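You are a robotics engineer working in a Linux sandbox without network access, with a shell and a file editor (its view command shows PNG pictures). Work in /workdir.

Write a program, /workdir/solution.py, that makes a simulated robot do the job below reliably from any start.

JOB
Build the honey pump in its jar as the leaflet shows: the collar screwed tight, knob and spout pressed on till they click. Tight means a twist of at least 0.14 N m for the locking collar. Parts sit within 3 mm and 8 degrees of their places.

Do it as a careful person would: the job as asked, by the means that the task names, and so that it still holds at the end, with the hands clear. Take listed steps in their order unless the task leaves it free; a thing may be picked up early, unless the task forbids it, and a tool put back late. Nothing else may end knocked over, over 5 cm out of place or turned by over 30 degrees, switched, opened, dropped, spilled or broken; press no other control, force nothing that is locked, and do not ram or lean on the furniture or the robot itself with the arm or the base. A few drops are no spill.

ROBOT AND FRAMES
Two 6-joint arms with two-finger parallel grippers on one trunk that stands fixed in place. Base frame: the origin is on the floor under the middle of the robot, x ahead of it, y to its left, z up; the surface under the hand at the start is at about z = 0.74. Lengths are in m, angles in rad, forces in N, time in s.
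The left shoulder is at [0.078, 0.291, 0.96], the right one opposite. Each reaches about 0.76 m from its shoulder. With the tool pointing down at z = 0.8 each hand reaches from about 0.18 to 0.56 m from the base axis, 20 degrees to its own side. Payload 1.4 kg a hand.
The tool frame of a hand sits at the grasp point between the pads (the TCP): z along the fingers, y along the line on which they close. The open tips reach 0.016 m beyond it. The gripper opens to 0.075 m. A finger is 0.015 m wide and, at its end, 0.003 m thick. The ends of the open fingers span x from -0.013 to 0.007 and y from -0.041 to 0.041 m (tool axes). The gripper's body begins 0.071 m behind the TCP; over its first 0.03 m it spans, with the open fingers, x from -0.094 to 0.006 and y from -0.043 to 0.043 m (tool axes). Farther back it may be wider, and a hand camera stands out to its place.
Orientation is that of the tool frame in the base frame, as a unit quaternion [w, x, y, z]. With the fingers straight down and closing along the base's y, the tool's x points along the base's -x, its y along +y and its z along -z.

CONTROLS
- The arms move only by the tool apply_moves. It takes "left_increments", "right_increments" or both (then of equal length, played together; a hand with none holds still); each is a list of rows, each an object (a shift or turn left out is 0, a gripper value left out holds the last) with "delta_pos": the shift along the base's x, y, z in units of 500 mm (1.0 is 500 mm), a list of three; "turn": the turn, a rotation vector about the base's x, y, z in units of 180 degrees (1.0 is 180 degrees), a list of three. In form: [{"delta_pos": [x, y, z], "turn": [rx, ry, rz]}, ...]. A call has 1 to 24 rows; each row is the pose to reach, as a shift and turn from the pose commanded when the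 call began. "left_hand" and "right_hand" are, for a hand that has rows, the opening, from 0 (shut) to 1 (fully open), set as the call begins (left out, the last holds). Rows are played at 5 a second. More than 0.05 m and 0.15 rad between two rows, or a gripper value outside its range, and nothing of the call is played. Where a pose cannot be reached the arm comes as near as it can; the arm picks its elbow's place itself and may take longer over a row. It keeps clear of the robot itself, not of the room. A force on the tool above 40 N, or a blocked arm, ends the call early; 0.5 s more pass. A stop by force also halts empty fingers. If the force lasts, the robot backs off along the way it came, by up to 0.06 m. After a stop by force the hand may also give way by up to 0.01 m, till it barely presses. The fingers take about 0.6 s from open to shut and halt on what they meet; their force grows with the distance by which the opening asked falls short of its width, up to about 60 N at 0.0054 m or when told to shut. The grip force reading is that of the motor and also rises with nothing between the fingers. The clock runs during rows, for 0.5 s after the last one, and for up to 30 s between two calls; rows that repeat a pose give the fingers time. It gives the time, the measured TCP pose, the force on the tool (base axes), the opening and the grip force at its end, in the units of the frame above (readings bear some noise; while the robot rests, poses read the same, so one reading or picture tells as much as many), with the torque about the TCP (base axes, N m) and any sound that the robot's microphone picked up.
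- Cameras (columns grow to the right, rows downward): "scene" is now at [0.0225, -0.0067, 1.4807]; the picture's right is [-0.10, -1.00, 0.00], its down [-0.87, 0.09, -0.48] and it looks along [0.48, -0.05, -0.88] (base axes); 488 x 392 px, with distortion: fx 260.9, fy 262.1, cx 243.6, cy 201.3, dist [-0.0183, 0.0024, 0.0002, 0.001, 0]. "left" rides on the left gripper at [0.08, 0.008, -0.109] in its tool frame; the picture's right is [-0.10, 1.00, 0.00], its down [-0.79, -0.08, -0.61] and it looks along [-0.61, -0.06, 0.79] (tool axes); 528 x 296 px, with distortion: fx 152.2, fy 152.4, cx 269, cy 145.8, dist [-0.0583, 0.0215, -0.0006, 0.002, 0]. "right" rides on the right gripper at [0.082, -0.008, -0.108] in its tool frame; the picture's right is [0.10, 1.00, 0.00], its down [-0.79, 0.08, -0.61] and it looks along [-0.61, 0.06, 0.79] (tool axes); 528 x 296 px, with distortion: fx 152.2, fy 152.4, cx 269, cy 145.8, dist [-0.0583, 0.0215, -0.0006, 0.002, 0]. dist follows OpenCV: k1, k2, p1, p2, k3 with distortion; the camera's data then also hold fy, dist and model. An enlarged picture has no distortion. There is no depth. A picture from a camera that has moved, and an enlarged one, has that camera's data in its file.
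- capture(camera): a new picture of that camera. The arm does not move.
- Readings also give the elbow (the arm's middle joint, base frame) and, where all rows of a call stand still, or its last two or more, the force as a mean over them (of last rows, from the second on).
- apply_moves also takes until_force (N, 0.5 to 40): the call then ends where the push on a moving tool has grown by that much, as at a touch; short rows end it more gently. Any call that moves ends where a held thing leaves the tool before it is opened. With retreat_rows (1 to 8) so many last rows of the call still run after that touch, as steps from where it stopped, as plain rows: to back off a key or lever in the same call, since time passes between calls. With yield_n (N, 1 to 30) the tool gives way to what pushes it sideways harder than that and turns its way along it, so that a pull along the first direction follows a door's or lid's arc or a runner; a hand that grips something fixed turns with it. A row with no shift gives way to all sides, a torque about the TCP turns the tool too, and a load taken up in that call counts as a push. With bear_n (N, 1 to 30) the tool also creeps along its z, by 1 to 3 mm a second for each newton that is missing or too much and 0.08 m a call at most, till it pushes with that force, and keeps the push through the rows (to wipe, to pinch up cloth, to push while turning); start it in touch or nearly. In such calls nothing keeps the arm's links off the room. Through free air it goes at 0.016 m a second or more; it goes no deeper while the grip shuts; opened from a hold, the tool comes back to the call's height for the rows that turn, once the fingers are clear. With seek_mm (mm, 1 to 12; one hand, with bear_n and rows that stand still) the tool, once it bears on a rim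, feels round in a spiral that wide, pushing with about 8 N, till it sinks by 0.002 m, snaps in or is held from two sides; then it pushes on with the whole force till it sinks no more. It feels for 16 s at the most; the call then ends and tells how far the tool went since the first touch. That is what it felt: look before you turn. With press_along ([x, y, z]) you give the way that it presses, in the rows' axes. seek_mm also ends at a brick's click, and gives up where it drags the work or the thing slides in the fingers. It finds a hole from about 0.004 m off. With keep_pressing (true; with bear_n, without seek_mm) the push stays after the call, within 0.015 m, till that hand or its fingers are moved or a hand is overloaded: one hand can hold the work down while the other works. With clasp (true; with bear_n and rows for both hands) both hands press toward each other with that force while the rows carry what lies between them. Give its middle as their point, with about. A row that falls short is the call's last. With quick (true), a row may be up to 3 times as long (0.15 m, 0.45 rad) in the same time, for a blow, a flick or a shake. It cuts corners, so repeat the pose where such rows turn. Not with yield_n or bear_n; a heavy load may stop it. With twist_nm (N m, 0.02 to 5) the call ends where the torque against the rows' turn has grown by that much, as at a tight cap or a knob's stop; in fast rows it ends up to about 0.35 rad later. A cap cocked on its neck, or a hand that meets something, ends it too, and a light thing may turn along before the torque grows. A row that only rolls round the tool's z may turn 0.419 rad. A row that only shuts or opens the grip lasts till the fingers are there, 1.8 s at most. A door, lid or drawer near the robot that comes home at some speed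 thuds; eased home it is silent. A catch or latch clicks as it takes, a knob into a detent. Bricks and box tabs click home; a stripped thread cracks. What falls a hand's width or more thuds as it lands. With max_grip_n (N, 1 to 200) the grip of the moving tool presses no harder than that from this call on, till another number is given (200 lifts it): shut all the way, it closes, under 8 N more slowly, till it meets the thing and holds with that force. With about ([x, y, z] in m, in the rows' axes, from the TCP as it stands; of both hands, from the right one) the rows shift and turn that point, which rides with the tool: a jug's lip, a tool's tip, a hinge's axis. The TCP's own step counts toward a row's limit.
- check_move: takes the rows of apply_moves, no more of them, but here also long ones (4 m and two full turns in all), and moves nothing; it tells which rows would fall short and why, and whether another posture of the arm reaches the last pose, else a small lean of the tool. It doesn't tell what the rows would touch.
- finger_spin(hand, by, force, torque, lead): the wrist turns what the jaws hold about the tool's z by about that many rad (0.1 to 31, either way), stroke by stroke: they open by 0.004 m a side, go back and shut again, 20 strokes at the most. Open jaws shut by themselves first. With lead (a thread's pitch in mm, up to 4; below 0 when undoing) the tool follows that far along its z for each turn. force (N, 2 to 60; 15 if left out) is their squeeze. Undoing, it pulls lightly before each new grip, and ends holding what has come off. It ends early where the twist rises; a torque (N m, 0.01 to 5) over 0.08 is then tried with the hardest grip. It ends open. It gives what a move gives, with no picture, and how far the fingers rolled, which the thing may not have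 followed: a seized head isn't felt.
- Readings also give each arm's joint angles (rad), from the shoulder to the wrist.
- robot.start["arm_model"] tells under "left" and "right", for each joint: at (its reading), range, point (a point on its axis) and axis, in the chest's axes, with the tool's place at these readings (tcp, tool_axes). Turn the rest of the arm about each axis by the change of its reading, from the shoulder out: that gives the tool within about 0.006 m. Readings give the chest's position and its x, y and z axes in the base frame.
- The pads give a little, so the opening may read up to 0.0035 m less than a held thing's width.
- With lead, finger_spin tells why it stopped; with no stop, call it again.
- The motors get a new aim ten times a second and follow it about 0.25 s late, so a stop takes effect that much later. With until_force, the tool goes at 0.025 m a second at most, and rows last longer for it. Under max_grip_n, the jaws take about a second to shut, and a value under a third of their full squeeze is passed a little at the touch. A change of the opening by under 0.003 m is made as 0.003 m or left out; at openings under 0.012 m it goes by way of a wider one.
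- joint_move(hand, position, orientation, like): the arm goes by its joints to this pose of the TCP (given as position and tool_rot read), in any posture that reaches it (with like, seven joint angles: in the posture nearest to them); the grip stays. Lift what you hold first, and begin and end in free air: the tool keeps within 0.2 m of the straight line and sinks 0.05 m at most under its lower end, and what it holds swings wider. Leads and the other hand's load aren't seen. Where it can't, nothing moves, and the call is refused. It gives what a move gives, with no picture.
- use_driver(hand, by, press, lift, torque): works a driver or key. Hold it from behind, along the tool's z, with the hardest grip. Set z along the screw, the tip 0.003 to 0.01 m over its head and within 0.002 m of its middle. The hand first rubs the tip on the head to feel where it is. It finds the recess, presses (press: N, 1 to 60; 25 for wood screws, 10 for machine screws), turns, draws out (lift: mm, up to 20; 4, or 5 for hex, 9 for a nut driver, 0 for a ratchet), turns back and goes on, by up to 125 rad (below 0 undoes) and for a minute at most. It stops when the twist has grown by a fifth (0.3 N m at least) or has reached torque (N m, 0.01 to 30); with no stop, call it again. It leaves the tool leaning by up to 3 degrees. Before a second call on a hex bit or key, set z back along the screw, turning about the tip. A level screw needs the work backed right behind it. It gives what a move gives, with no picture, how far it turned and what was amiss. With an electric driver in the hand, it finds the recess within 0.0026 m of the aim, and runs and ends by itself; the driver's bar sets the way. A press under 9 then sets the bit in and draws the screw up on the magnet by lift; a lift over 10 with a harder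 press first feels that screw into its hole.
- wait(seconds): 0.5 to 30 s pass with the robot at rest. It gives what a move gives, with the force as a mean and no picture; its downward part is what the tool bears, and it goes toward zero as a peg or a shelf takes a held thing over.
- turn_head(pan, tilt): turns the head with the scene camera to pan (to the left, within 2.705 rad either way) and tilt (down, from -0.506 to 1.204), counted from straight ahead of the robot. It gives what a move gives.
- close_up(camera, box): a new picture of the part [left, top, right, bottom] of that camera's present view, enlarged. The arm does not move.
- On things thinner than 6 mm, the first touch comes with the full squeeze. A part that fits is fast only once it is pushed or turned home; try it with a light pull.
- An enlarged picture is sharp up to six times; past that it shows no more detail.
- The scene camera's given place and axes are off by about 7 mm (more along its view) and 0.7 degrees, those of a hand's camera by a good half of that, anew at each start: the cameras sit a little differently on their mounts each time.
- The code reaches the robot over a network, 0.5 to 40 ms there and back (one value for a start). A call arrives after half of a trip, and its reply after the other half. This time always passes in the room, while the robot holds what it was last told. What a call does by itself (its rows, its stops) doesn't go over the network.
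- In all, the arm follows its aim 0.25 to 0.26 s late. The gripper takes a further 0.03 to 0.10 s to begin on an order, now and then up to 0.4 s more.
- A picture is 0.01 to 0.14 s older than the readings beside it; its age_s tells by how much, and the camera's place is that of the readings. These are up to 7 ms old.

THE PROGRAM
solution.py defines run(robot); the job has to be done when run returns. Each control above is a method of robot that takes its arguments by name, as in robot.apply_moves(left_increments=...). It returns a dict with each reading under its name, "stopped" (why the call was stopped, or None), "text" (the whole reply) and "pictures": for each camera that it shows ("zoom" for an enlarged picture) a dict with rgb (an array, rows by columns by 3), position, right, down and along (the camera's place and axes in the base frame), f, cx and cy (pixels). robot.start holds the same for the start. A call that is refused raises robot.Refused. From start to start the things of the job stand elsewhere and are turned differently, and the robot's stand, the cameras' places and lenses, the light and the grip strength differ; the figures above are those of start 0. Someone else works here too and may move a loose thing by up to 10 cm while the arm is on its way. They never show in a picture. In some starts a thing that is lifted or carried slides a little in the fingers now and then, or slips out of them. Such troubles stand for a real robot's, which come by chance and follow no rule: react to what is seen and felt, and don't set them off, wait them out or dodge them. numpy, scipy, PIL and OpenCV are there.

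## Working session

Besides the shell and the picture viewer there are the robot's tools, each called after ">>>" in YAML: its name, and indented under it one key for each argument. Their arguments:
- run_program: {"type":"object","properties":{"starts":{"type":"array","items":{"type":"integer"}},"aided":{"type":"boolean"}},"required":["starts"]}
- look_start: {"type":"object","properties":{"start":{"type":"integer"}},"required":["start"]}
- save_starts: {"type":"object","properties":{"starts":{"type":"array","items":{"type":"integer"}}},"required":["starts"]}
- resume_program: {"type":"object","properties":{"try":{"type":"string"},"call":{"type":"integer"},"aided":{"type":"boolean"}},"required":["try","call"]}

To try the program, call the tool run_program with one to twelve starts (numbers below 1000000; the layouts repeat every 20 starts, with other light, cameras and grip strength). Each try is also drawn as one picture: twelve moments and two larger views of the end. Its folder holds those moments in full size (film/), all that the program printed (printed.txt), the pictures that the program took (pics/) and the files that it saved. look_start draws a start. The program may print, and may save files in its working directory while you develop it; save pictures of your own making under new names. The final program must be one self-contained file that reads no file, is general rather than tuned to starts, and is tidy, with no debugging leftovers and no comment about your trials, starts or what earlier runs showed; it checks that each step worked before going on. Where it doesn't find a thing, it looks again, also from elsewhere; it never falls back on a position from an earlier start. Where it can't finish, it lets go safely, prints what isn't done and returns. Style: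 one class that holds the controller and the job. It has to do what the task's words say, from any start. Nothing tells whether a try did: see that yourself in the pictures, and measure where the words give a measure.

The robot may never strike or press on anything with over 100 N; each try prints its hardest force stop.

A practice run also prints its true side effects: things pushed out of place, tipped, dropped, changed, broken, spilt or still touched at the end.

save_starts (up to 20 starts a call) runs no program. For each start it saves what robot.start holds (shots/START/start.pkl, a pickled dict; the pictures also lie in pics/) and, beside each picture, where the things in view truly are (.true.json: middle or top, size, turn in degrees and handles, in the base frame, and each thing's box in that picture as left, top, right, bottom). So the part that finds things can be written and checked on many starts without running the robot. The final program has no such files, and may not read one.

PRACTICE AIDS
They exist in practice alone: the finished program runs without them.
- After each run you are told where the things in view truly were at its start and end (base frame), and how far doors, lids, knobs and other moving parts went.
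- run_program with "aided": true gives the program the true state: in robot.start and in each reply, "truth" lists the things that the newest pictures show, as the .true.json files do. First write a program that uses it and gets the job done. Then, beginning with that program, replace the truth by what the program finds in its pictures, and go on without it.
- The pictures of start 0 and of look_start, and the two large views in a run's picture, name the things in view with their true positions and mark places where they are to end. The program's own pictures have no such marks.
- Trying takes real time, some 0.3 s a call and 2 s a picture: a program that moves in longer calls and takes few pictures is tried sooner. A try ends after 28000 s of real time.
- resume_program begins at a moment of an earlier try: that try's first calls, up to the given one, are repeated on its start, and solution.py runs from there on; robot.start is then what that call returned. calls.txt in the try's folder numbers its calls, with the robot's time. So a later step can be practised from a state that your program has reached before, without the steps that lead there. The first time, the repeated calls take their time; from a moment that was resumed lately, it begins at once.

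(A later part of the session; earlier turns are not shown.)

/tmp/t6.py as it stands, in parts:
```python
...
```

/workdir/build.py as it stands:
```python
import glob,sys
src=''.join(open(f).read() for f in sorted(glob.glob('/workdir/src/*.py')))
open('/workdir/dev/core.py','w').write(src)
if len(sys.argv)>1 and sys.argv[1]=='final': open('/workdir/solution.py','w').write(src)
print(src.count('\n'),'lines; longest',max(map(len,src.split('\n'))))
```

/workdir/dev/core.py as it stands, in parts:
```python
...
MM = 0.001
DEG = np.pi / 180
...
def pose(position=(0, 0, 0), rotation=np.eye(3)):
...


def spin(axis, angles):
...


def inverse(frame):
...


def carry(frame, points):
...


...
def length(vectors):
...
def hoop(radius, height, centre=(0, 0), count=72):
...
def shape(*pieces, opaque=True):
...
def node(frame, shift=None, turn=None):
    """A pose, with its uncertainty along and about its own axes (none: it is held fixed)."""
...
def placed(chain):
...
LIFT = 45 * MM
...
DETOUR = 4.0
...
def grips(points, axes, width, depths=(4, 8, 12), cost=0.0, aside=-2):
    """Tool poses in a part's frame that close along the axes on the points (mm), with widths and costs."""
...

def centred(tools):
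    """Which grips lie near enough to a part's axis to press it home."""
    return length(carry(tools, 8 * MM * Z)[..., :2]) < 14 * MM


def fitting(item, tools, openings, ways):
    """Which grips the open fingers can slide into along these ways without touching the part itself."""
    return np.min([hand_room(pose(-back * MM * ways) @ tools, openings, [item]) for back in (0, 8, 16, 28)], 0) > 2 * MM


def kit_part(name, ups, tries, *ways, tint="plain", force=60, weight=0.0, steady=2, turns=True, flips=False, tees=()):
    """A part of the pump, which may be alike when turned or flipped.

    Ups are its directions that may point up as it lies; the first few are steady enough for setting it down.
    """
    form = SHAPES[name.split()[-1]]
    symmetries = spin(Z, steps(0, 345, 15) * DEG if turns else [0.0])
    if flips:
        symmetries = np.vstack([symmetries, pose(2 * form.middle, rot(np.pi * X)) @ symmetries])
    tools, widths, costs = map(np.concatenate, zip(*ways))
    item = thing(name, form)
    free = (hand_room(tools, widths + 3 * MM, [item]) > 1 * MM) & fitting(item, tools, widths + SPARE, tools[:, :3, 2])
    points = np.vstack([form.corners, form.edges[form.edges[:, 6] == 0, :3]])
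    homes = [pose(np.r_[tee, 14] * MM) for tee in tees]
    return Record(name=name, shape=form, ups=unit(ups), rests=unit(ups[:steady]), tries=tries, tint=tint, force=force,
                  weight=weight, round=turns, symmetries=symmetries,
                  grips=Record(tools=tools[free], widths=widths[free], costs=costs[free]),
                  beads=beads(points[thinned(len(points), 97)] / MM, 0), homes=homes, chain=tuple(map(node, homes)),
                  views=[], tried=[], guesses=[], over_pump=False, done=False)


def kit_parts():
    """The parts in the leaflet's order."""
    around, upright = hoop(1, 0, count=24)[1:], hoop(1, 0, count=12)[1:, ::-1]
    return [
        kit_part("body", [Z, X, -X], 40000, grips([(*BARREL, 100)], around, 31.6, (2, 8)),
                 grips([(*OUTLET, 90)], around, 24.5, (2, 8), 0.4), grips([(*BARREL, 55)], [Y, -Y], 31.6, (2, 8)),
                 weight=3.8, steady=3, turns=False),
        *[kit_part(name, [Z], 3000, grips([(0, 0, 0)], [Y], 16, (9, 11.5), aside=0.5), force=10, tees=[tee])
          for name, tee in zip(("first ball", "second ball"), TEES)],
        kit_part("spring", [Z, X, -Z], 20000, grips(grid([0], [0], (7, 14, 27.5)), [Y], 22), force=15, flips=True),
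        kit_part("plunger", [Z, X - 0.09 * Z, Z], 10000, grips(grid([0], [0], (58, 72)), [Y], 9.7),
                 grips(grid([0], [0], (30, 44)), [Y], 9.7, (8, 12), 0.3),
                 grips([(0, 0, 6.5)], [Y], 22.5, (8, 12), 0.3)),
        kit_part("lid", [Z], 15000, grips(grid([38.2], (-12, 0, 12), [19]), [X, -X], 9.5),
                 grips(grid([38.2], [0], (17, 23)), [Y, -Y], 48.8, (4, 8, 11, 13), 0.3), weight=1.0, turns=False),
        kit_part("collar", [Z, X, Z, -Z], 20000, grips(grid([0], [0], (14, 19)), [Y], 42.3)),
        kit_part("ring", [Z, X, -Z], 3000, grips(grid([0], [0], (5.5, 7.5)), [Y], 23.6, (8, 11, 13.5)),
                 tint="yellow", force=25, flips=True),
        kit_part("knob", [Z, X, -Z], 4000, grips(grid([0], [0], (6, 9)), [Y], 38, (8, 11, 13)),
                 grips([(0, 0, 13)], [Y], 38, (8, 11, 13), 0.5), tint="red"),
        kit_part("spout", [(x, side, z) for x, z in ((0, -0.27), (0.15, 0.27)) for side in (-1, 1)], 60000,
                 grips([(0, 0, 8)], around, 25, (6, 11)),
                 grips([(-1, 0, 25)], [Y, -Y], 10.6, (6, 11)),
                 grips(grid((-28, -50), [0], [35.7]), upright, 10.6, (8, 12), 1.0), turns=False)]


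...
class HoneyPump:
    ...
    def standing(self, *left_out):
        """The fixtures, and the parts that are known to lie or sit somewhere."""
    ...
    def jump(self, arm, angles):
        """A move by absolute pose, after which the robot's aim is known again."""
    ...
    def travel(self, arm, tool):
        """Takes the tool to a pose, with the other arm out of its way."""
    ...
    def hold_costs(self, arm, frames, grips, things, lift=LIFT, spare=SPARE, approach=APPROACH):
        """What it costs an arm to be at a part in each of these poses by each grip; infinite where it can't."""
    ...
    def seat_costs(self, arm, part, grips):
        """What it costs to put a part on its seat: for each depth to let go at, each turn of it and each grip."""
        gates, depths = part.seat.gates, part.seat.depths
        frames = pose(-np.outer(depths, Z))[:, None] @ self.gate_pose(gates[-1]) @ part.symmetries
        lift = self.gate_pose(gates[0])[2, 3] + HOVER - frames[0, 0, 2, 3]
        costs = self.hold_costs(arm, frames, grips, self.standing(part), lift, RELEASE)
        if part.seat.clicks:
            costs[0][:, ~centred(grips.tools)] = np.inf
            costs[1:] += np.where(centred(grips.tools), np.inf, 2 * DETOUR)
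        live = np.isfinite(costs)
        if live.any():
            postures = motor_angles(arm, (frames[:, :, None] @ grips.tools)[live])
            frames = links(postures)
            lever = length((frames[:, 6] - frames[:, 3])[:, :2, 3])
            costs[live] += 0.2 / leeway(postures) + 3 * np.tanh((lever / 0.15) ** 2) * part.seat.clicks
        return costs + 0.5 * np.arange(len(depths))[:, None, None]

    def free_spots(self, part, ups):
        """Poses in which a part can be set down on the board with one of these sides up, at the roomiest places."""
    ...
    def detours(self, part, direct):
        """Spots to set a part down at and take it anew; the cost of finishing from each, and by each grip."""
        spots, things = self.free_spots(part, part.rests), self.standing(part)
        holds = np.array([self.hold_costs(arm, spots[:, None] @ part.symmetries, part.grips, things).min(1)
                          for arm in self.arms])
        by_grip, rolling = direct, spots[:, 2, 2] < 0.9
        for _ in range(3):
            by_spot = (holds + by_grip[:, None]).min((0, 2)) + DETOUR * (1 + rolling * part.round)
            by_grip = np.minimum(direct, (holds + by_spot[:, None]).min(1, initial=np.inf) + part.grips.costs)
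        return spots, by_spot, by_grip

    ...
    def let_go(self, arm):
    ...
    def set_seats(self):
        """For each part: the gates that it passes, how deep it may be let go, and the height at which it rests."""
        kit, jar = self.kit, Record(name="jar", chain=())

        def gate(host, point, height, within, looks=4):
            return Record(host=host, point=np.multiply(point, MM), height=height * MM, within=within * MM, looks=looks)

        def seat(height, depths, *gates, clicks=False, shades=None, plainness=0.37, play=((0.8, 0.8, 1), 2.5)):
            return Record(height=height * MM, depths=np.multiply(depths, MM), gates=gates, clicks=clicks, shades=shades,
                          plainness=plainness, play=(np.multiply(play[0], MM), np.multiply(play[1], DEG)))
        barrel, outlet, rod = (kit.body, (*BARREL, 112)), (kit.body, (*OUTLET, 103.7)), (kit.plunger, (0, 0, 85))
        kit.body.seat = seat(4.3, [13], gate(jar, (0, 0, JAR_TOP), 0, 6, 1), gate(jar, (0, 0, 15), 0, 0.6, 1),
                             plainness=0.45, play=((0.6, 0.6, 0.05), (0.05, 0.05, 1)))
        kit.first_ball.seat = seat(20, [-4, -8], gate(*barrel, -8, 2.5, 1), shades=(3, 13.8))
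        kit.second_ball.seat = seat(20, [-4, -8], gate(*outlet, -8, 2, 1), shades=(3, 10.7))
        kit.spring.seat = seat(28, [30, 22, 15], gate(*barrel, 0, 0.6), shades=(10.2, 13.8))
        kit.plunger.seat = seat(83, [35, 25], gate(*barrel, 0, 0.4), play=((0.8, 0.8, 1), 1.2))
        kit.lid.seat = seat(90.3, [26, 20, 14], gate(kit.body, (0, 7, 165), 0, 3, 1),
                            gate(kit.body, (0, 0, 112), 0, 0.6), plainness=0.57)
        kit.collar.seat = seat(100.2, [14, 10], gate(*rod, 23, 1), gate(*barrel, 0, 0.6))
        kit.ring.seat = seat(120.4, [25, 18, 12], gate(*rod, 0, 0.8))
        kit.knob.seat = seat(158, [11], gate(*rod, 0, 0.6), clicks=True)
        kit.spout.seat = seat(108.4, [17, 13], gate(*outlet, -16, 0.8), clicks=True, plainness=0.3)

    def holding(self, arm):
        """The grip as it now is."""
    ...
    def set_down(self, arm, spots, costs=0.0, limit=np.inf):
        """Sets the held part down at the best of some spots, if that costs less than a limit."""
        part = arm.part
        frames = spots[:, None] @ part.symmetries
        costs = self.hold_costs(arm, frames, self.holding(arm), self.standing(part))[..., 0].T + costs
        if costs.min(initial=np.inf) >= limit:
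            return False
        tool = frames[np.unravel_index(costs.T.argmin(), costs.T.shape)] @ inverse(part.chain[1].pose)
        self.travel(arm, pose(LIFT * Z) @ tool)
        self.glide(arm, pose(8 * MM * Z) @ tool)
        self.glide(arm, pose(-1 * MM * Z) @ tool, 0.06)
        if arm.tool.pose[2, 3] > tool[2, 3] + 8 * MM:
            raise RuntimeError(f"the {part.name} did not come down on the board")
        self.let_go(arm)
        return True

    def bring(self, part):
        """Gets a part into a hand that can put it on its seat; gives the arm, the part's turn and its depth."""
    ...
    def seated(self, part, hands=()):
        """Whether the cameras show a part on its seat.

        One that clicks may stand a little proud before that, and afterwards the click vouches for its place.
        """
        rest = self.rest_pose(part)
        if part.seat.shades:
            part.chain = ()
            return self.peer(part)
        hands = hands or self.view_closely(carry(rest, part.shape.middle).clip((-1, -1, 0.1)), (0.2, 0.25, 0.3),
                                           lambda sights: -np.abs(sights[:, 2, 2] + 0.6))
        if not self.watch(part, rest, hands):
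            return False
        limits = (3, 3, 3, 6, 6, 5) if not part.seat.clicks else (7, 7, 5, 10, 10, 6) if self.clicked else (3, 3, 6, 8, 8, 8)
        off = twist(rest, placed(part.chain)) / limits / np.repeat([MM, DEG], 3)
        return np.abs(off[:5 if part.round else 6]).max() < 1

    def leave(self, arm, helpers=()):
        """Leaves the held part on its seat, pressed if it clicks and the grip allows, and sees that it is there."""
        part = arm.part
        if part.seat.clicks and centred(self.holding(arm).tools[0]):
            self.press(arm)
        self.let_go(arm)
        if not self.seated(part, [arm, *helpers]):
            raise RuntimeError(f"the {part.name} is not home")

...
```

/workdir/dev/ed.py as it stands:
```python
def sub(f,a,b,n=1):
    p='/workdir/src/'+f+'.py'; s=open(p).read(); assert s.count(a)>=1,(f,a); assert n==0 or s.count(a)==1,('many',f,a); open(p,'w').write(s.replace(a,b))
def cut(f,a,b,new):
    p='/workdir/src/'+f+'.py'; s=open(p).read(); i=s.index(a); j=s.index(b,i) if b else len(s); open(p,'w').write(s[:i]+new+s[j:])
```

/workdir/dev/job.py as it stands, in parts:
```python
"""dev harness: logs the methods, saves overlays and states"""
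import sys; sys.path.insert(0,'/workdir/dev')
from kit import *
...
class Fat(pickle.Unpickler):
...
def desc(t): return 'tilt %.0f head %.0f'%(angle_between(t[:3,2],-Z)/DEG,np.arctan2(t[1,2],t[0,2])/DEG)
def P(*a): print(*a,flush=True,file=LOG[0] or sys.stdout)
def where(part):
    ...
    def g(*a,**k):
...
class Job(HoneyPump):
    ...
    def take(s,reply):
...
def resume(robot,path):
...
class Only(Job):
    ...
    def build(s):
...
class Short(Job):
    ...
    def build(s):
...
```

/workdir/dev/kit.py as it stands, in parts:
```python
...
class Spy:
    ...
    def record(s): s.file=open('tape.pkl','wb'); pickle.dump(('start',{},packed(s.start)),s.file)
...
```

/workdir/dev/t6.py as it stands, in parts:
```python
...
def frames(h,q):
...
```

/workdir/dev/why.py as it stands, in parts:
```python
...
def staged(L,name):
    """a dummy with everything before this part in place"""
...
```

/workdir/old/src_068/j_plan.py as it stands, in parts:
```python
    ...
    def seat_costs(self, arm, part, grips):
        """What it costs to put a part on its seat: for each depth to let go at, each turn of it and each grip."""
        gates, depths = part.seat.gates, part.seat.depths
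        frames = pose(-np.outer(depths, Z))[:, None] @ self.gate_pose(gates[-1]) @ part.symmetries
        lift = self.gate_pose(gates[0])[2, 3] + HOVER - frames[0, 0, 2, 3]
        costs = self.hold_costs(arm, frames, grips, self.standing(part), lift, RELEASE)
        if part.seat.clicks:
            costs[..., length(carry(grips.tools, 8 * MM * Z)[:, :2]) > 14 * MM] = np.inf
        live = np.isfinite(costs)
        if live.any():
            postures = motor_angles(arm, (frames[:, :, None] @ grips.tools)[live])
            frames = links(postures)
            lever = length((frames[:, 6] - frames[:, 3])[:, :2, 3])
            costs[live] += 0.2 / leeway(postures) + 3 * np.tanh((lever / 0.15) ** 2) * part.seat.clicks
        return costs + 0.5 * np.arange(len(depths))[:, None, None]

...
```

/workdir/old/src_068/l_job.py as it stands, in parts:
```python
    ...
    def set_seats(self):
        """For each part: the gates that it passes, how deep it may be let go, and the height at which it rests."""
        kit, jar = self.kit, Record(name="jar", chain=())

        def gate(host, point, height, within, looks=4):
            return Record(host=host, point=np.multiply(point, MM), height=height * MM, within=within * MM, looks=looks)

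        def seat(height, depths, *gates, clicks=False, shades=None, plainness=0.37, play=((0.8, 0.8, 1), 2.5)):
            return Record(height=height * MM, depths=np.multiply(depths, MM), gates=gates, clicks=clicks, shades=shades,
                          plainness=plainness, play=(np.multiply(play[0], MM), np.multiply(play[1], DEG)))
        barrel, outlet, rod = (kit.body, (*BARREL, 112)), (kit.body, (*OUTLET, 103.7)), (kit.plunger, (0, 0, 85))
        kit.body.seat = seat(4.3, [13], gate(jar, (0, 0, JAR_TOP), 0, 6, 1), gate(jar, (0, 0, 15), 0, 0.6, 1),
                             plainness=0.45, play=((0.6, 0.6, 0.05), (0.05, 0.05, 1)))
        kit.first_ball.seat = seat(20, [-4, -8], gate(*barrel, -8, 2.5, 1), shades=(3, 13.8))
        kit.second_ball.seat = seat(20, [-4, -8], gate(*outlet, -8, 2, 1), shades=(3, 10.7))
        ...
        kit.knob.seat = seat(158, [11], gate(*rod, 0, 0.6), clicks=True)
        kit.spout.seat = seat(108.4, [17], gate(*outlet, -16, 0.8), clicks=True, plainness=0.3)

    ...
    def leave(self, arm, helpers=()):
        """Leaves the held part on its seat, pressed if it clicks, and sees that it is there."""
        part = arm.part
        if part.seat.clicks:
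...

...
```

```bash
cd /workdir; cat > /tmp/e12.py <<'E'
import sys; sys.path.insert(0,'/workdir/dev')
from ed import sub, cut
sub('l_job','''seat(108.4, [17, 13], gate''','''seat(108.4, [17], gate''')
sub('l_job','''        if part.seat.clicks and centred(self.holding(arm).tools[0]):
''','''        if part.seat.clicks:
''')
sub('l_job','''pressed if it clicks and the grip allows, and sees''','''pressed if it clicks, and sees''')
sub('j_plan','''            costs[0][:, ~centred(grips.tools)] = np.inf
            costs[1:] += np.where(centred(grips.tools), np.inf, 2 * DETOUR)
''','''            costs[..., length(carry(grips.tools, 8 * MM * Z)[:, :2]) > 14 * MM] = np.inf
''')
cut('f_grips','def centred(tools):','def fitting(item','')
sub('l_job','''        limits = (3, 3, 3, 6, 6, 5) if not part.seat.clicks else (7, 7, 5, 10, 10, 6) if self.clicked else (3, 3, 6, 8, 8, 8)
''','''        limits = (7, 7, 5, 10, 10, 6) if part.seat.clicks and self.clicked else (3, 3, 3 + 2 * part.seat.clicks, 6, 6, 5)
''')
# tipping over
sub('f_grips','''def kit_part(name, ups, tries, *ways, tint="plain", force=60, weight=0.0, steady=2, turns=True, flips=False, tees=()):
''','''def kit_part(name, ups, tries, *ways, tint="plain", force=60, weight=0.0, steady=2, turns=True, flips=False, tees=(),
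             leans=()):
''')
sub('f_grips','''steady enough for setting it down.
''','''steady enough for setting it down.
    Leans are poses, relative to a lying one, in which it can be let go and then sinks onto that side.
''')
sub('f_grips','''round=turns, symmetries=symmetries,
''','''round=turns, symmetries=symmetries, releases=np.array([*symmetries, *leans]),
''')
sub('f_grips','''    around, upright = hoop(1, 0, count=24)[1:], hoop(1, 0, count=12)[1:, ::-1]
''','''    around, upright = hoop(1, 0, count=24)[1:], hoop(1, 0, count=12)[1:, ::-1]
    on_its_pipe = pose(35.7 * MM * Z) @ spin(X, [-55 * DEG]) @ pose(-35.7 * MM * Z)
''')
sub('f_grips','''upright, 10.6, (8, 12), 1.0), turns=False)]''','''upright, 10.6, (8, 12), 1.0), turns=False, leans=on_its_pipe)]''')
cut('j_plan','        holds = np.array([self.hold_costs(arm, spots[:, None] @ part.symmetries','        return spots, by_spot, by_grip','''        holds = np.array([self.hold_costs(arm, spots[:, None] @ part.releases, part.grips, things) for arm in self.arms])
        puts, picks = (holds + release_costs(part)[:, None]).min(2), holds[:, :, :len(part.symmetries)].min(2)
        by_grip, rolling = direct, spots[:, 2, 2] < 0.9
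        for _ in range(4):
            by_spot = (picks + by_grip[:, None]).min((0, 2)) + DETOUR * (1 + rolling * part.round)
            by_grip = np.minimum(direct, (puts + by_spot[:, None]).min(1, initial=np.inf) + part.grips.costs)
''')
sub('f_grips','''def kit_parts():''','''def release_costs(part):
    return 2 * DETOUR * (np.arange(len(part.releases)) >= len(part.symmetries))


def kit_parts():''')
cut('l_job','        frames = spots[:, None] @ part.symmetries\n        costs = self.hold_costs(arm, frames, self.holding','        self.travel(arm, pose(LIFT * Z) @ tool)','''        frames = spots[:, None] @ part.releases
        holds = self.hold_costs(arm, frames, self.holding(arm), self.standing(part))[..., 0]
        costs = (holds + release_costs(part)).T + costs
        if costs.min(initial=np.inf) >= limit:
            return False
        release, spot = np.unravel_index(costs.argmin(), costs.shape)
        tool = frames[spot, release] @ inverse(part.chain[1].pose)
''')
sub('l_job','''        self.let_go(arm)
        return True
''','''        self.let_go(arm)
        part.chain = node(placed(part.chain) @ inverse(part.releases[release]), 3 * MM, 5 * DEG),
        return True
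''')
E
python3 /tmp/e12.py && python3 build.py; cat > /tmp/w2.py <<'E'
import sys; sys.path.insert(0,'/workdir/dev')
from mc import *
import job; job.LOG[0]=open('/dev/null','w')
for L in map(int,sys.argv[1:]):
    J,p=staged(L,'spout'); g=p.grips
    spots=J.free_spots(p,p.rests[1:]); good=J.free_spots(p,p.rests[:1]); things=J.standing(p)
    if L==0: print('up in part frame',(good[0]@p.releases)[:,2,:3].round(2),'lowest',[carry(f,p.shape.corners)[:,2].min().round(4) for f in good[0]@p.releases])
    holds=np.array([J.hold_costs(a,spots,g,things) for a in J.arms]); d=np.array([J.hold_costs(a,good@p.releases[1],g,things) for a in J.arms])
    tot=holds.min(1)+d.min(1); out=[]
    for side in 0,1:
        k=tot[side].argmin(); T=g.tools[k]
        out.append('%s hold %.1f %s put %.1f %s at %s n<6: %d'%(J.arms[side].name,holds[side,:,k].min(),desc(spots[holds[side,:,k].argmin()]@T),d[side,:,k].min(),desc(good[d[side,:,k].argmin()]@p.releases[1]@T),(carry(T,8*MM*Z)/MM).round(),(tot[side]<6).sum()))
    print(L,' | '.join(out))
E
export OMP_NUM_THREADS=1 OPENBLAS_NUM_THREADS=1; (python3 /tmp/w2.py 0 1 3 > /tmp/m0.txt 2>&1 & python3 /tmp/w2.py 7 17 19 > /tmp/m1.txt 2>&1; wait); cat /tmp/m0.txt /tmp/m1.txt
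```

```text
2200 lines; longest 121
up in part frame [[ 0.   -0.97 -0.26]
 [ 0.   -0.34 -0.94]] lowest [np.float64(0.0), np.float64(0.001)]
0 left hold 0.7 tilt 45 head -30 put 1.1 tilt 50 head -90 at [ 0. -0.  4.] n<6: 21 | right hold 1.1 tilt 37 head -50 put 0.8 tilt 57 head 30 at [-0.  3.  7.] n<6: 14
1 left hold 1.5 tilt 45 head 30 put 0.5 tilt 50 head -30 at [-0.  3.  6.] n<6: 29 | right hold 1.1 tilt 37 head 110 put 0.7 tilt 57 head 30 at [-0.  3.  7.] n<6: 45
3 left hold 0.8 tilt 52 head -50 put 0.9 tilt 42 head -110 at [ 0. -1.  4.] n<6: 26 | right hold 1.2 tilt 37 head 110 put 1.0 tilt 57 head 30 at [-0.  3.  7.] n<6: 9
7 left hold 0.7 tilt 45 head -30 put 1.1 tilt 50 head -90 at [ 0. -0.  4.] n<6: 21 | right hold 1.1 tilt 37 head -50 put 0.8 tilt 57 head 30 at [-0.  3.  7.] n<6: 14
17 left hold 1.6 tilt 37 head 30 put 0.6 tilt 57 head -50 at [-0.  3.  7.] n<6: 29 | right hold 0.8 tilt 52 head -10 put 0.9 tilt 42 head -70 at [ 0. -1.  4.] n<6: 50
19 left hold 0.7 tilt 45 head 10 put 1.1 tilt 50 head -90 at [ 0. -0.  4.] n<6: 22 | right hold 1.2 tilt 37 head -50 put 0.8 tilt 57 head 30 at [-0.  3.  7.] n<6: 16
```

```bash
cd /workdir; export OMP_NUM_THREADS=1 OPENBLAS_NUM_THREADS=1; cd dev; (time python3 mc2.py spout 12 0 > /tmp/m0.txt 2>&1 &  time python3 mc2.py spout 12 1 > /tmp/m1.txt 2>&1; wait); cat /tmp/m0.txt /tmp/m1.txt; cat wrapper.py; grep -E "TROUBLE|DONE|plan|set_down|stopped" ../runs/068_start1003/log.txt | tail -22 | cut -c1-200
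```

```text
L17 up0 [ -68. -219.   12.] cost 25.7 risk 6.9 w 25.0 drag -
L12 up1 [ -21. -114.   12.] cost 23.4 risk 1.0 w 25.0 drag -
L14 up2 [-91.  57.  10.] cost 17.5 risk 1.3 w 25.0 drag -
L17 up3 [  28. -180.   10.] cost 44.5 risk 1.0 w 10.6 drag None
L0 up0 [-59. 141.  12.] cost 12.6 risk 1.0 w 25.0 drag -
L7 up1 [  -9. -145.   12.] cost 28.7 risk 1.4 w 25.0 drag None
L4 up2 [  -9. -127.   10.] cost 15.3 risk 6.5 w 25.0 drag -
L17 up3 [-116. -215.   10.] cost 36.5 risk 2.0 w 25.0 drag None
L0 up0 [  53. -194.   12.] cost 7.7 risk 0.8 w 25.0 drag -
L14 up1 [-67. 152.  12.] cost 21.2 risk 1.4 w 25.0 drag -
L12 up2 [  -3. -185.   10.] cost 6.8 risk 1.0 w 25.0 drag -
L11 up3 [-41. 194.  10.] cost 28.2 risk 1.1 w 25.0 drag None
L9 up0 [-94. -46.  12.] cost 18.6 risk 1.1 w 25.0 drag -
L10 up1 [-111.  150.   12.] cost 27.7 risk 1.1 w 25.0 drag None
L9 up2 [ -16. -134.   10.] cost 15.1 risk 3.2 w 25.0 drag -
L9 up3 [ 12. 166.  10.] cost 32.6 risk 1.3 w 25.0 drag None
L15 up0 [   2. -144.   12.] cost 13.2 risk 0.7 w 25.0 drag -
L18 up1 [ 45. 201.  12.] cost 26.9 risk 0.7 w 25.0 drag None
L9 up2 [ 17. 183.  10.] cost 16.2 risk 2.7 w 25.0 drag -
L4 up3 [  61. -173.   10.] cost 29.4 risk 1.0 w 25.0 drag None
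L6 up0 [-92. 115.  12.] cost 6.6 risk 1.3 w 25.0 drag -
L1 up1 [-71. 135.  12.] cost 27.2 risk 0.7 w 25.0 drag None
L3 up2 [ -1. 204.  10.] cost 12.7 risk 1.0 w 25.0 drag -
L8 up3 [ -93. -112.   10.] cost 28.0 risk 1.2 w 25.0 drag None
import sys; sys.path.insert(0,'/workdir/dev')
from job import *
def run(robot): play(robot,most=9)
[754] TROUBLE install_spout RuntimeError('the spout slipped out of the fingers') send < drive < follow < travel < put < install
[785] plan spout left [inf inf] w 25.0 tilt 75 head -115  at [  -8.6 -114.8   15.5] [103.2 -23.1 -17.7] 5s
[785] plan_drag None 5s
[785] TROUBLE install_spout RuntimeError('no hand can get at the spout') pick < bring < install
[816] plan spout left [inf inf] w 25.0 tilt 75 head -115  at [  -8.6 -114.8   15.5] [103.2 -23.  -17.6] 5s
[816] plan_drag None 4s
[816] TROUBLE install_spout RuntimeError('no hand can get at the spout') pick < bring < install
[847] plan spout left [inf inf] w 25.0 tilt 75 head -115  at [  -8.5 -114.8   15.5] [103.2 -23.1 -17.7] 5s
[847] plan_drag None 4s
[847] TROUBLE install_spout RuntimeError('no hand can get at the spout') pick < bring < install
[878] plan spout left [inf inf] w 25.0 tilt 75 head -115  at [  -8.6 -114.8   15.5] [103.2 -23.  -17.6] 5s
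[878] plan_drag None 4s
[878] TROUBLE install_spout RuntimeError('no hand can get at the spout') pick < bring < install
[909] plan spout left [inf inf] w 25.0 tilt 75 head -115  at [  -8.5 -114.8   15.5] [103.2 -23.1 -17.7] 6s
[909] plan_drag None 5s
[909] TROUBLE install_spout RuntimeError('no hand can get at the spout') pick < bring < install
[940] plan spout left [inf inf] w 25.0 tilt 75 head -115  at [  -8.5 -114.9   15.5] [103.2 -23.1 -17.7] 5s
[940] plan_drag None 5s
[940] TROUBLE install_spout RuntimeError('no hand can get at the spout') pick < bring < install
[971] plan spout left [inf inf] w 25.0 tilt 75 head -115  at [  -8.5 -114.8   15.5] [103.2 -23.1 -17.7] 6s
[971] plan_drag None 5s
[971] TROUBLE install_spout RuntimeError('no hand can get at the spout') pick < bring < install
real	1m51.468s
user	1m47.232s
sys	0m2.398s

real	1m52.273s
user	1m49.389s
sys	0m2.241s
```

```bash
cd /workdir; cat > solution.py <<'E'
import sys; sys.path.insert(0,'/workdir/dev')
from job import *
def run(robot):
    LOG[0]=open('log.txt','w'); spy,J=resume(robot,'068_start1003/knob'); spy.n=754; spy.last=1e9; spy.record()
    J.references,J.most_troubles,J.verbose=False,5,1
    J.kit.spout.chain=(); J.clicked=False; J.take(robot.start)
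    for a in J.arms: J.jump(a,a.angles)
    try: J.build()
    except Exception as e: P(traceback.format_exc()); print('CRASH',repr(e))
E
sed -n 750,757p runs/068_start1003/calls.txt | cut -c1-150
```

```text
750 992.8 s close_up
751 992.8 s close_up
752 992.9 s close_up
753 996.3 s apply_moves
754 997.0 s joint_move
755 1000.0 s apply_moves
756 1000.0 s close_up
757 1000.1 s close_up
```

>>> resume_program:
  try: "068_start1003"
  call: 754

```text
start 1003: the program ran to its end; ended at 1352 s after 184 calls; force stops 0; side effects: none; picture: runs/069_start1003/film.png
truly, at the start (base frame, m): pump body middle [0.421, 0.097, 0.81], turned -10.0 degrees; valve ball middle [0.29, 0.12, 0.768], turned -90.0 degrees; valve ball middle [0.29, 0.03, 0.768], turned -90.0 degrees; pump spring middle [0.538, 0.128, 0.767], turned -32.0 degrees; pump plunger middle [0.451, 0.179, 0.796], turned -64.0 degrees; jar lid middle [0.492, -0.3, 0.768], turned 6.0 degrees; portion ring middle [0.336, -0.082, 0.759], turned -25.0 degrees; locking collar middle [0.228, -0.26, 0.761], turned -5.0 degrees; pump knob middle [0.367, -0.341, 0.766], turned 110.0 degrees; pump spout middle [0.238, -0.356, 0.752], turned -119.0 degrees; honey jar middle [0.415, -0.085, 0.799], turned -90.0 degrees; pump board middle [0.385, -0.085, 0.77], turned -90.0 degrees; green staff t-shirt middle [0.4, -0.505, 0.784], its own corners (two of the hem, then the upper outer ends) [[0.304, -0.523, 0.742], [0.415, -0.489, 0.741], [0.306, -0.603, 0.749], [0.324, -0.443, 0.741]], the middle of its top edge [0.506, -0.535, 0.746], 12% lying open
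truly, at the end (base frame, m): pump body middle [0.415, -0.084, 0.814], turned -92.0 degrees; pump plunger middle [0.416, -0.064, 0.879], turned -95.0 degrees; jar lid middle [0.415, -0.084, 0.858], turned -91.0 degrees; portion ring middle [0.416, -0.065, 0.88], turned 128.0 degrees; locking collar middle [0.416, -0.064, 0.861], turned 155.0 degrees; pump knob middle [0.416, -0.064, 0.924], turned 156.0 degrees; pump spout middle [0.377, -0.11, 0.876], turned -91.0 degrees; green staff t-shirt middle [0.4, -0.505, 0.784], its own corners (two of the hem, then the upper outer ends) [[0.304, -0.523, 0.742], [0.415, -0.489, 0.741], [0.306, -0.603, 0.749], [0.324, -0.443, 0.741]], the middle of its top edge [0.506, -0.535, 0.746], 12% lying open
The pump is built.
```

```bash
cd /workdir; cut -c1-200 runs/069_start1003/log.txt
```

```text
   scene agreement 0.82
[783] survey 8 spou 0.68 206.7/0
[787] confirm spout right 0.35 agree 0.65 206.7/0 [-0.   0.   0.1  0.  -0.2  0. ]
[787] plan spout right [29.99  1.87] w 25.0 tilt 53 head 65  at [  -8.7 -115.1   15.5] [103.2 -23.1 -17.7] 16s
[787] plan_drag None 0s
[792] confirm spout right 0.15 agree 0.61 206.7/0 [ 0.  -0.  -0.1  0.   0.2 -0.1]
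[796]   grasp 25.0 -> [24.3 23.6] 56N
[801] measure spout slip [ 1.   0.8 -0.3  0.5 -0.7  1.6] at [ -10.2 -116.3   59.5] [-24.7 -49.3] agree [0.61 0.59]
[807] set_down True [ -21.5 -187.3   15.8] [  43.5 -119.   -91.1] (np.float64(inf),)
[812] confirm spout right 0.31 agree 0.53 208.2/0 [ 1.1 -0.4 -0.1 -0.1  1.8 -0.4]
[812] plan spout right [24.01  2.56] w 25.0 tilt 39 head 118  at [ -22.2 -188.1   15.5] [  45.1 -117.6  -90.1] 17s
[817] confirm spout right 0.24 agree 0.57 208.5/0 [ 0.1 -0.2 -0.6 -0.  -0.8  0.2]
[821]   line_up 2 [0.8 0.  2.3] -> [ 0.5 -0.1  0.7]
[823]   grasp 25.0 -> [24.3 23.6] 55N
[828] measure spout slip [ 0.6  0.3 -0.1  1.   1.6  0.5] at [ -19.4 -188.5   58.3] [-37.1  41.5] agree [0.69 0.69]
[833] set_down True [ -51.3 -157.3   15.1] [-42.7 118.5 -91.7] (np.float64(inf),)
[838] confirm spout right 0.40 agree 0.78 203.6/0 [ 2.1  0.7 -4.5 -0.7 -3.1 -1. ]
[838] plan spout right [6.87 1.37] w 25.0 tilt 30 head 133  at [ -55.8 -155.2   15.6] [-46.1 116.9 -89.5] 15s
[843] confirm spout right 0.21 agree 0.62 203.9/0 [-0.2  0.1 -0.4  0.  -0.7 -0.2]
[853]   line_up 8 [-0.4 -0.7  2.9] -> [1.2 0.3 3.4]
[855]   grasp 25.0 -> [24.7 23.6] 58N
[860] measure spout slip [ 6.4 -0.7  1.3 -0.3 12.3  1.8] at [ -59.9 -152.3   41.2] [ 34.8 -38.5] agree [0.43 0.5 ]
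[865] set_down True [ -53.6 -137.8   18.5] [ -24.7  131.  -102.9] (np.float64(inf),)
[870] confirm spout right 0.29 agree 0.70 208.8/0 [ 0.8  3.2 -0.7 -1.2  0.4  1.4]
[870] plan spout right [6.1  1.13] w 25.0 tilt 38 head 110  at [ -54.9 -136.7   15.6] [ -22.9  132.2 -101.2] 0s
[875] confirm spout right 0.18 agree 0.59 208.9/0 [-0.  0. -0.  0. -0. -0.]
[877]   line_up 1 [-1.2 -0.8 -3.5] -> [-0.5 -0.4 -0.6]
[884]   line_up 6 [-0.3 -0.1  2.1] -> [0.5 0.  1.9]
[886]   grasp 25.0 -> [23.9 23.2] 60N
[891] measure spout slip [ 7.8 -0.8  6.4 -4.2  2.7 -1. ] at [ -58.3 -128.    49.4] [ 18.3 -52. ] agree [0.7  0.79]
   scene agreement 0.83
[895] put spout right tilt 70 head 84 17.0 cost 4.2
[904] measure spout slip [-0.6 -0.1 -0.5 -0.4  3.6 -0.7] at [ -1.6 -29.1 134.1] [-0.6  2.4] agree [0.59 0.62 0.54] host [-0.2 -0.6  4.3] [ 0.   0.  -1.6]
[911]   line_up 7 [-0.6 -3.2  5.1] -> [ 0.3 -0.1  0.1]
[917] measure spout slip [ 0.6  0.2 -0.5  0.2 -1.2  0.1] at [ -0.7 -27.1 129.5] [-0.3 -1.5] agree [0.63 0.64 0.49] host [-0.3 -0.6  4.3] [-0. -0. -2.]
[919]   in, offset [  1.1  -0.6 -14.2] helpers 1
[920]   glide 3.0 [ 0.9 -0.4  2.8] F [-1.8, -0.1, 5.5] [-0.02, -0.01, 0.0]
[921]   shove 13 True [ 0.9 -0.3  2.7] [ 0.8 -0.6  0.2] F [-1.0, -2.1, 4.9]
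[922]   glide 3.0 [ 0.9 -0.3  2.7] F [-1.2, -0.2, 5.2] [-0.02, -0.01, -0.02]
[923]   shove 16 True [ 0.7 -0.1  2.8] [ 0.8 -0.6  0.3] F [0.6, -1.5, 4.3]
[924]   glide 3.0 [ 0.7 -0.1  2.8] F [0.0, -1.3, 4.6] [0.01, 0.04, 0.0]
[925]   shove 19 True [0.4 0.3 2.8] [ 1.1 -1.   0.5] F [-0.6, -1.8, 4.7]
[926]   glide 3.0 [0.5 0.  2.6] F [-1.1, -1.2, 5.2] [0.01, 0.02, 0.0]
[927] !! ['heard: snap'] 
[927]   shove 22 True [0.2 0.1 1.7] [ 0.9 -0.7  0.3] F [0.0, 1.4, 2.2]
[936] watch spout 0.60 [ -0.9 -26.2 108.9] [-0.2 -0.6 -1.9] [0.62 0.68 0.41]
[936] DONE install_spout t=1341
== state spout at call 936
```

```bash
cd /workdir; for r in 068_start1000 068_start156 068_start3005; do echo "== $r"; grep -n -B7 -A3 -E "has met something|did not come down" runs/$r/log.txt | cut -c1-210; done
```

```text
== 068_start1000
116-== state plunger at call 420
117-   scene agreement 0.79
118-[429] confirm lid right 0.34 agree 0.77 0.7/0 [ 0.4 -0.9  0.  -0.   0.  -0. ]
119-[429] plan lid right [3.91 1.77] w 9.5 tilt 30 head 97  at [  65.1 -225.7    0. ] [ 0.  -0.   7.3] 0s
120-[434]   look right  tilt 30 head 97 moved [-0.3 -2.2 -5.3  0.3  0.1 -0.6] sd 1.3 0.28 kit 0.58 0.63 n 397 [-0.06  1.15  0.7   1.35  0.47 -1.77]
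121-[434] confirm lid right 0.17 agree 0.53 0.8/0 [ 0.3  0.   0.   0.  -0.  -0. ]
122-[440]   line_up 4 [18.8 -3.3  7.9] -> [22.9 -1.2  6.1]
123:[440] TROUBLE install_lid RuntimeError('the right hand has met something') line_up < close_in < pick < bring < install
124-   scene agreement 0.79
125-[451] confirm lid right -0.20 agree 0.03  GONE
126-[474] survey 9 lid 1.05 33.1/0 | coll 0.52 1.4/1 | ring 2.20 0.9/0 | knob 1.23 0.6/0 | spou 0.56 3.3/-2
== 068_start156
168-== state tighten_collar at call 630
169-   scene agreement 0.85
170-[638] confirm ring right 0.75 agree 0.88 1.2/-0 [  -0.     0.     9.  -115.  -137.2   -0.4]
171-[638] plan ring right [4.63 1.44] w 23.6 tilt 23 head -59  at [-122.5 -291.5   -2.2] [-0.41  0.91 -0.  ] 0s
172-[643] confirm ring right 0.56 agree 0.50 1.3/-0 [-0.   0.   0.  -0.2 -0.3  0. ]
173-[645]   line_up 1 [ 2.1 -1.2  1.5] -> [-1.3 -0.3 -0.8]
174-[650]   line_up 4 [-3.6  3.7 10.3] -> [-4.2  2.7 11.2]
175:[650] TROUBLE install_ring RuntimeError('the right hand has met something') line_up < close_in < pick < bring < install
176-   scene agreement 0.86
177-[661] confirm ring right 0.66 agree 0.66 1.3/-0 [  -0.     0.    11.    -6.7 -179.8   -0.1]
178-[661] plan ring right [5.29 1.69] w 23.6 tilt 22 head 24  at [-127.1 -281.5   -2.2] [ 0.41 -0.91  0.  ] 0s
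== 068_start3005
97-[319]    route left 0.008 True 0.0s [-0.38  0.5   1.51  0.4  -0.06 -0.04] [ 0.8 -0.5  1.2  1.3  0.   0. ] [19. 30.]
98-[326] confirm lid right 0.31 agree 0.70 0.6/0 [ 0.2 -0.1  0.  -0.  -0.  -0.1]
99-[326] plan lid right [10.17  0.8 ] w 48.8 tilt 38 head -0  at [  35.2 -175.6    0. ] [ 0.  -0.  -0.1] 1s
100-[331] confirm lid right 0.14 agree 0.57 0.7/0 [-0. -0.  0.  0.  0.  0.]
101-[335]   line_up 2 [-0.6  3.   1.1] -> [ 1.2 -1.  -1. ]
102-[337]   grasp 48.8 -> [49.8 49.3] 55N
103-[342] measure lid slip [-1.6  0.5 -1.9  0.2 -0.1  0.7] at [  34.  -177.4   42. ] [ 0.1 -0.2] agree [0.69 0.79]
104:[345] TROUBLE install_lid RuntimeError('the lid did not come down on the board') set_down < bring < install
105-[349]    route right 0.022 False 1.4s [ 0.24  0.96  1.3   0.21 -0.11  0.2 ] [-0.8   0.06  1.55  1.38  0.    0.  ] [12. 30.]
106-[349]    route right 0.008 True 0.4s [ 0.24  0.96  1.3   0.21 -0.11  0.2 ] [-0.8   0.06  1.55  1.38  0.    0.  ] [12. 30.]
107-   scene agreement 0.84
```

```bash
cd /workdir; awk -F'[][]' '$2>470 && $2<700' runs/068_start148/log.txt | grep -vE "line_up|stroke" | cut -c1-210 | head -60
```

```text
[472] measure lid slip [ 0.  -0.1  0.1 -0.1  0.  -0. ] at [ -1.3   6.8 159. ] [-0.   0.2] agree [0.7  0.84 0.8 ] host [ 0.4 -0.3  4.3] [ 0. -0.  0.]
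[484] measure lid slip [ 0.1 -0.3  0.  -0.2  0.1 -0. ] at [  0.3  -1.3 120.4] [ 0.3 -0.2] agree [0.69 0.74 0.79] host [-0.1 -0.1  4.3] [ 0.  -0.1 -0.8]
[496] measure lid slip [-0.1  0.4  0.   0.2  0.  -0. ] at [ -0.6   1.1 120.9] [0.2 0.3] agree [0.71 0.74 0.81] host [-0.4 -0.3  4.3] [ 0.  -0.1  0.1]
[506] measure lid slip [ 0.  -0.4 -0.1 -0.3 -0.  -0. ] at [  0.4  -1.7 122.6] [-0.  -0.3] agree [0.67 0.69 0.8 ] host [-0.2 -0.   4.3] [ 0.  -0.1  0.3]
[511] !! ['the right tool went since the first touch: [-0.0009, -0.0006, 0.0013]'] 
[518] measure lid slip [-0.   0.3  0.1  0.2  0.3 -0. ] at [  0.3   1.5 117.2] [-2.2 -1.4] agree [0.72 0.73 0.78] host [-0.2  0.   4.3] [ 0.  -0.1 -0.2]
[518]   LOWER lid False 9.0 [0.8 1.5 0.9]
[525] measure lid slip [ 0.  -0.1 -0.2 -0.  -0.1 -0. ] at [  1.3   0.9 162. ] [-0.8 -0.4] agree [0.68 0.77 0.78] host [ 0.5 -0.2  4.3] [ 0.  -0.1 -0.3]
[532] measure lid slip [-0.1  0.1  0.3  0.1  0.1  0. ] at [  0.6   0.4 122.6] [-0.3 -0.1] agree [0.67 0.72 0.82] host [ 0.7 -0.6  4.3] [ 0.1 -0.1 -0.5]
[538] measure lid slip [0.  0.  0.  0.1 0.  0. ] at [  0.3  -0.5 121.6] [-0.1  0.2] agree [0.7  0.73 0.83] host [ 0.  -0.4  4.3] [ 0.1 -0.1 -0.3]
[540]   in, offset [ -0.5   0.9 -20.3] helpers 1
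[548] watch lid 0.80 [-0.5 -0.  90.7] [-0.5  0.1  0.1] [0.79 0.81 0.8 ]
[548] DONE install_lid t=779
[557] confirm collar right 0.25 agree 0.57 1.3/-0 [-0.  -0.3 -0.5  0.2 -0.  -0.2]
[557] plan collar right [3.01 1.17] w 42.3 tilt 17 head -157  at [-216.8 -165.9    7.1] [ 0.99 -0.11  0.  ] 0s
[562] confirm collar right 0.20 agree 0.42 1.4/-0 [-0.  -0.  -0.1 -0.   0.  -0.1]
[571]   grasp 42.3 -> [46.2 41.7 41.3] 50N
[576] measure collar slip [-0.7  0.   1.6  0.1  0.7 -0.1] at [-212.  -167.7   48.3] [57. -6.] agree [0.56 0.52]
[580] put collar right tilt 76 head -15 14.0 cost 1.4
[587]   look right LOCK 0.00 tilt 76 head -15 moved [0. 0. 0. 0. 0. 0.] sd 1.0 0.24 kit 0.00 0.00 n 0 [ 0.71  0.24  2.26 -0.45 -0.92  0.43]
[590] measure collar slip [ 0.   0.  -0.3 -0.2 -0.2  0.7] at [  0.6  18.2 169. ] [ 0.  -0.4] agree [0.44 0.53 0.  ] host [ 0.7 21.2 83.4] [0.01 0.   1.  ]
[597]   look right LOCK 0.46 tilt 76 head -16 moved [-0.5  0.3 -0.4 -0.  -0.1  0. ] sd 1.0 0.24 kit 0.42 0.00 n 98 [ 0.72  0.31  2.28 -0.53 -0.94  0.43]
[600] measure collar slip [ 0.2 -0.1  0.4  0.2 -0.6 -0.8] at [  0.9  20.6 150.3] [-0.5  1.2] agree [0.48 0.49 0.  ] host [ 0.5 21.1 83. ] [-0.01 -0.    1.  ]
[606] measure collar slip [ 0.1  0.2 -0.1  0.1  0.3 -0.4] at [ -1.1  21.6 135.9] [0.3 0.5] agree [0.52 0.56 0.  ] host [1.1 1.  4.3] [ 0.1 -0.1  0.1]
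[618] measure collar slip [-0.2  0.2 -0.1  0.2  0.9 -0.4] at [  0.5  21.1 121.2] [1.2 0.4] agree [0.5  0.58 0.  ] host [0.7 1.1 4.3] [ 0.1 -0.1 -0.6]
[620] !! ['the right tool went since the first touch: [0.0, -0.0004, 0.0008]'] 
[627] measure collar slip [-0.6 -0.3  0.3 -0.1 -0.4  0.6] at [  5.5  20.9 119.4] [-6.1 -3. ] agree [0.57 0.55 0.55] host [1.1 1.9 4.3] [ 0.1 -0.1 -0.6]
[627]   LOWER collar False 9.0 [ 4.4 -0.8  3.1]
[634] measure collar slip [ 0.6  0.2 -0.2  0.2 -0.2 -0.5] at [ -2.1  22.1 131.4] [0.7 1.4] agree [0.53 0.57 0.  ] host [0.9 1.7 4.3] [ 0.1 -0.1 -1.1]
[643] measure collar slip [-0.4  0.  -0.1 -0.   0.6  0.3] at [  0.9  21.2 120.8] [ 0.6 -0.3] agree [0.48 0.55 0.  ] host [0.8 1.6 4.2] [ 0.1 -0.1 -1.1]
[645] !! ['the right tool went since the first touch: [-0.0003, 0.0004, 0.0009]'] 
[652] measure collar slip [ 0.5 -0.  -0.7 -0.1  0.3  0.2] at [  5.1  22.1 119. ] [-5.6 -3.6] agree [0.57 0.54 0.51] host [0.8 1.3 4.2] [ 0.1 -0.1 -0.3]
[652]   LOWER collar False 9.0 [4.4 1.  2.7]
[659] measure collar slip [ 0.   0.   0.6  0.1 -0.7 -0.3] at [ -1.5  21.8 131.5] [0.1 1.1] agree [0.56 0.54 0.  ] host [0.8 1.7 4.2] [ 0.1 -0.1 -0.7]
[668] measure collar slip [-0.3  0.  -0.3 -0.   0.3  0.1] at [  0.4  21.7 121.2] [0.4 0.2] agree [0.51 0.57 0.  ] host [1.  1.7 4.2] [ 0.1 -0.1 -0.2]
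[670] !! ['the right tool went since the first touch: [-0.0003, 0.0008, 0.0013]'] 
[677] measure collar slip [ 1.6 -0.1 -1.2 -0.1 -0.5  0.7] at [  4.4  23.6 118.3] [-6.2 -3.8] agree [0.51 0.54 0.97] host [0.9 1.1 4.3] [ 0.1 -0.1  0. ]
[677]   LOWER collar False 9.0 [3.7 2.7 2. ]
[684] measure collar slip [-0.6  0.2  0.5  0.3  0.  -0.9] at [ -1.   21.5 131.4] [1.  1.4] agree [0.52 0.55 0.  ] host [0.6 0.6 4.3] [ 0.1 -0.1  0.1]
[694] measure collar slip [-0.1  0.  -0.6 -0.1  1.   0.1] at [ -0.6  20.1 120.1] [ 1.  -0.3] agree [0.51 0.55 0.  ] host [0.7 0.4 4.2] [ 0.1 -0.1  0.1]
```

```bash
cd /workdir; cat sv.py; ls runs/068_start1000/pics | awk -F_ '$1>=433 && $1<=448' | grep png | tr '\n' ' '; echo; ls runs/068_start156/pics | awk -F_ '$1>=640 && $1<=656' | grep png | tr '\n' ' '; python3 /tmp/t6.py 068_start1000 plunger 434 441 2>&1 | cut -c1-200 | tail -12; python3 /tmp/t6.py 068_start156 tighten_collar 643 651 2>&1 | cut -c1-200 | tail -12
```

```text
import sys,cv2,numpy as np
run=sys.argv[1]; ims=[cv2.imread(f'runs/{run}/s/{int(n):04d}.jpg') if n.isdigit() else cv2.imread(f'runs/{run}/{n}') for n in sys.argv[2:]]
rows=[[]]
for im in ims:
    if sum(i.shape[1] for i in rows[-1])+im.shape[1]>1600 and rows[-1]: rows.append([])
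    rows[-1].append(im)
H=lambda r:max(i.shape[0] for i in r)
rows=[np.hstack([np.pad(i,((0,H(r)-i.shape[0]),(0,0),(0,0))) for i in r]) for r in rows]
w=max(r.shape[1] for r in rows)
cv2.imwrite('/tmp/a.png',np.vstack([np.pad(r,((0,0),(0,w-r.shape[1]),(0,0))) for r in rows]))
433_zoom.png 434_zoom.png 439_left.png 440_zoom.png 441_right.png 442_zoom.png 443_zoom.png 446_left.png 447_zoom.png 448_right.png 
435 r glide 5 q [-0.04   1.151  0.767  1.285  0.472 -1.754] q-want [  0  12 -17  17  -1  -2] aim-want [  4 -17   8  -9   8   6] F [3.1, -1.1, 0.9] [ 103.  -252.2   47.1]
436 r glide 5 q [-0.021  1.137  0.85   1.114  0.48  -1.733] q-want [ -7  -4 -25 -43   4 -14] aim-want [ 4 13  8 -9  8  6] F [4.7, 0.1, 2.2] [ 121.9 -242.    32.8]
437 r line_up 6 q [-0.019  1.126  0.862  1.127  0.474 -1.725] q-want [ -6 -15 -13 -31  -2  -5] aim-want [ 4 13  8 -9  8  6] F [3.4, -1.1, 4.6] [ 117.  -242.1   35. ]
438 r line_up 6 q [-0.019  1.12   0.847  1.211  0.477 -1.718] q-want [ -6 -21 -28  51   1   1] aim-want [ 4 13  8 -9  8  6] F [0.3, -3.0, 10.8] [ 102.6 -241.2   42.2]
439 r line_up 6 q [-0.017  1.133  0.877  1.085  0.484 -1.714] q-want [ -3  -8   2 -75   8   5] aim-want [ 4 13  8 -9  8  6] F [2.5, -1.5, 3.8] [ 121.2 -239.3   28.3]
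Trouble: the right hand has met something.
end 441 KeyError('last call')
644 r glide 3 q [-0.283  0.394  2.198  0.252 -0.282  0.751] q-want [-3 -3 -3 -3  2 -1] aim-want [ -4  13 -14  -9   8  -6] F [-0.6, 0.2, 0.1] [-130.3 -275.3   33.6]
645 r line_up 6 q [-0.282  0.399  2.2    0.26  -0.281  0.746] q-want [-2  3 -1  4  2 -4] aim-want [ -4  13 -14  -9   8  -6] F [-2.0, 0.1, 0.7] [-133.6 -274.5   31.2]
646 r glide 3 q [-0.297  0.455  2.186  0.217 -0.268  0.71 ] q-want [  3 -37  -3  52   9 -18] aim-want [ -4  13 -14  -9   8  -6] F [-6.2, 3.1, 13.7] [-130.5 -279.3   17.5]
647 r line_up 6 q [-0.299  0.458  2.185  0.219 -0.268  0.724] q-want [  3 -33  -5  53  10  -4] aim-want [ -4  13 -14  -9   8  -6] F [-8.5, 2.8, 20.4] [-130.5 -279.4   16.6]
648 r line_up 6 q [-0.304  0.462  2.181  0.22  -0.259  0.712] q-want [ -2 -29  -9  54  19 -19] aim-want [ -4  13 -14  -9   8  -6] F [-12.5, 4.8, 27.8] [-130.2 -279.9   16.2]
649 r line_up 6 q [-0.299  0.47   2.185  0.214 -0.27   0.725] q-want [  3 -21  -4  48   7  -3] aim-want [ -4  13 -14  -9   8  -6] F [-14.3, 6.4, 32.1] [-132.3 -281.    12.9]
Trouble: the right hand has met something.
end 651 KeyError('last call')
```

```bash
cd /workdir; ls runs/068_start1000/pics/*.png | wc -l; ls runs/068_start1000/s | awk -F. '$1>=425 && $1<=480' | tr '\n' ' '; ls runs/068_start156/s | awk -F. '$1>=635 && $1<=670' | tr '\n' ' '; python3 - <<'E'
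import cv2,numpy as np
ims=[cv2.imread('runs/068_start1000/s/0434.jpg'),cv2.imread('runs/068_start1000/s/0451.jpg'),cv2.imread('runs/068_start156/s/0643.jpg'),cv2.imread('runs/068_start156/s/0661.jpg')]
print([i.shape for i in ims])
cv2.imwrite('/tmp/a.png',cv2.resize(np.hstack(ims),None,fx=1.3,fy=1.3))
E
python3 /tmp/t6.py 068_start1000 plunger 429 436 2>&1 | cut -c1-200 | tail -8; sed -n 428,442p runs/068_start1000/calls.txt
```

```text
440
0429.jpg 0434.jpg 0451.jpg 0478.jpg 0638.jpg 0643.jpg 0661.jpg 0666.jpg [(296, 528, 3), (296, 528, 3), (296, 528, 3), (296, 528, 3)]
430 r set_fing 1 q [-0.101  0.128  2.252  0.041  0.375 -0.46 ] q-want [-4  7 -6  1 -4 -3] aim-want [ -4  13 -14  11  -8  -6] F [0.1, 0.6, 0.2] [ -11.2 -263.1  122.6]
431 r follow 13 q [-0.061  1.141  0.729  1.334  0.47  -1.769] q-want [  0 -25  63 -36   1   6] aim-want [  4  13 -14  11   8  -6] F [-2.1, 0.1, 0.0] [ 105.1 -260.4   61.4]
435 r glide 5 q [-0.04   1.151  0.767  1.285  0.472 -1.754] q-want [  0  12 -17  17  -1  -2] aim-want [  4 -17   8  -9   8   6] F [3.1, -1.1, 0.9] [ 103.  -252.2   47.1]
end 436 KeyError('last call')
428 543.2 s capture
429 543.3 s close_up
430 546.7 s apply_moves
431 549.8 s apply_moves
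432 551.1 s wait
433 551.1 s capture
434 551.2 s close_up
435 553.5 s apply_moves
436 555.0 s apply_moves
437 556.8 s apply_moves
438 558.5 s apply_moves
439 560.3 s apply_moves
440 561.1 s joint_move
441 561.9 s apply_moves
442 563.6 s apply_moves
```

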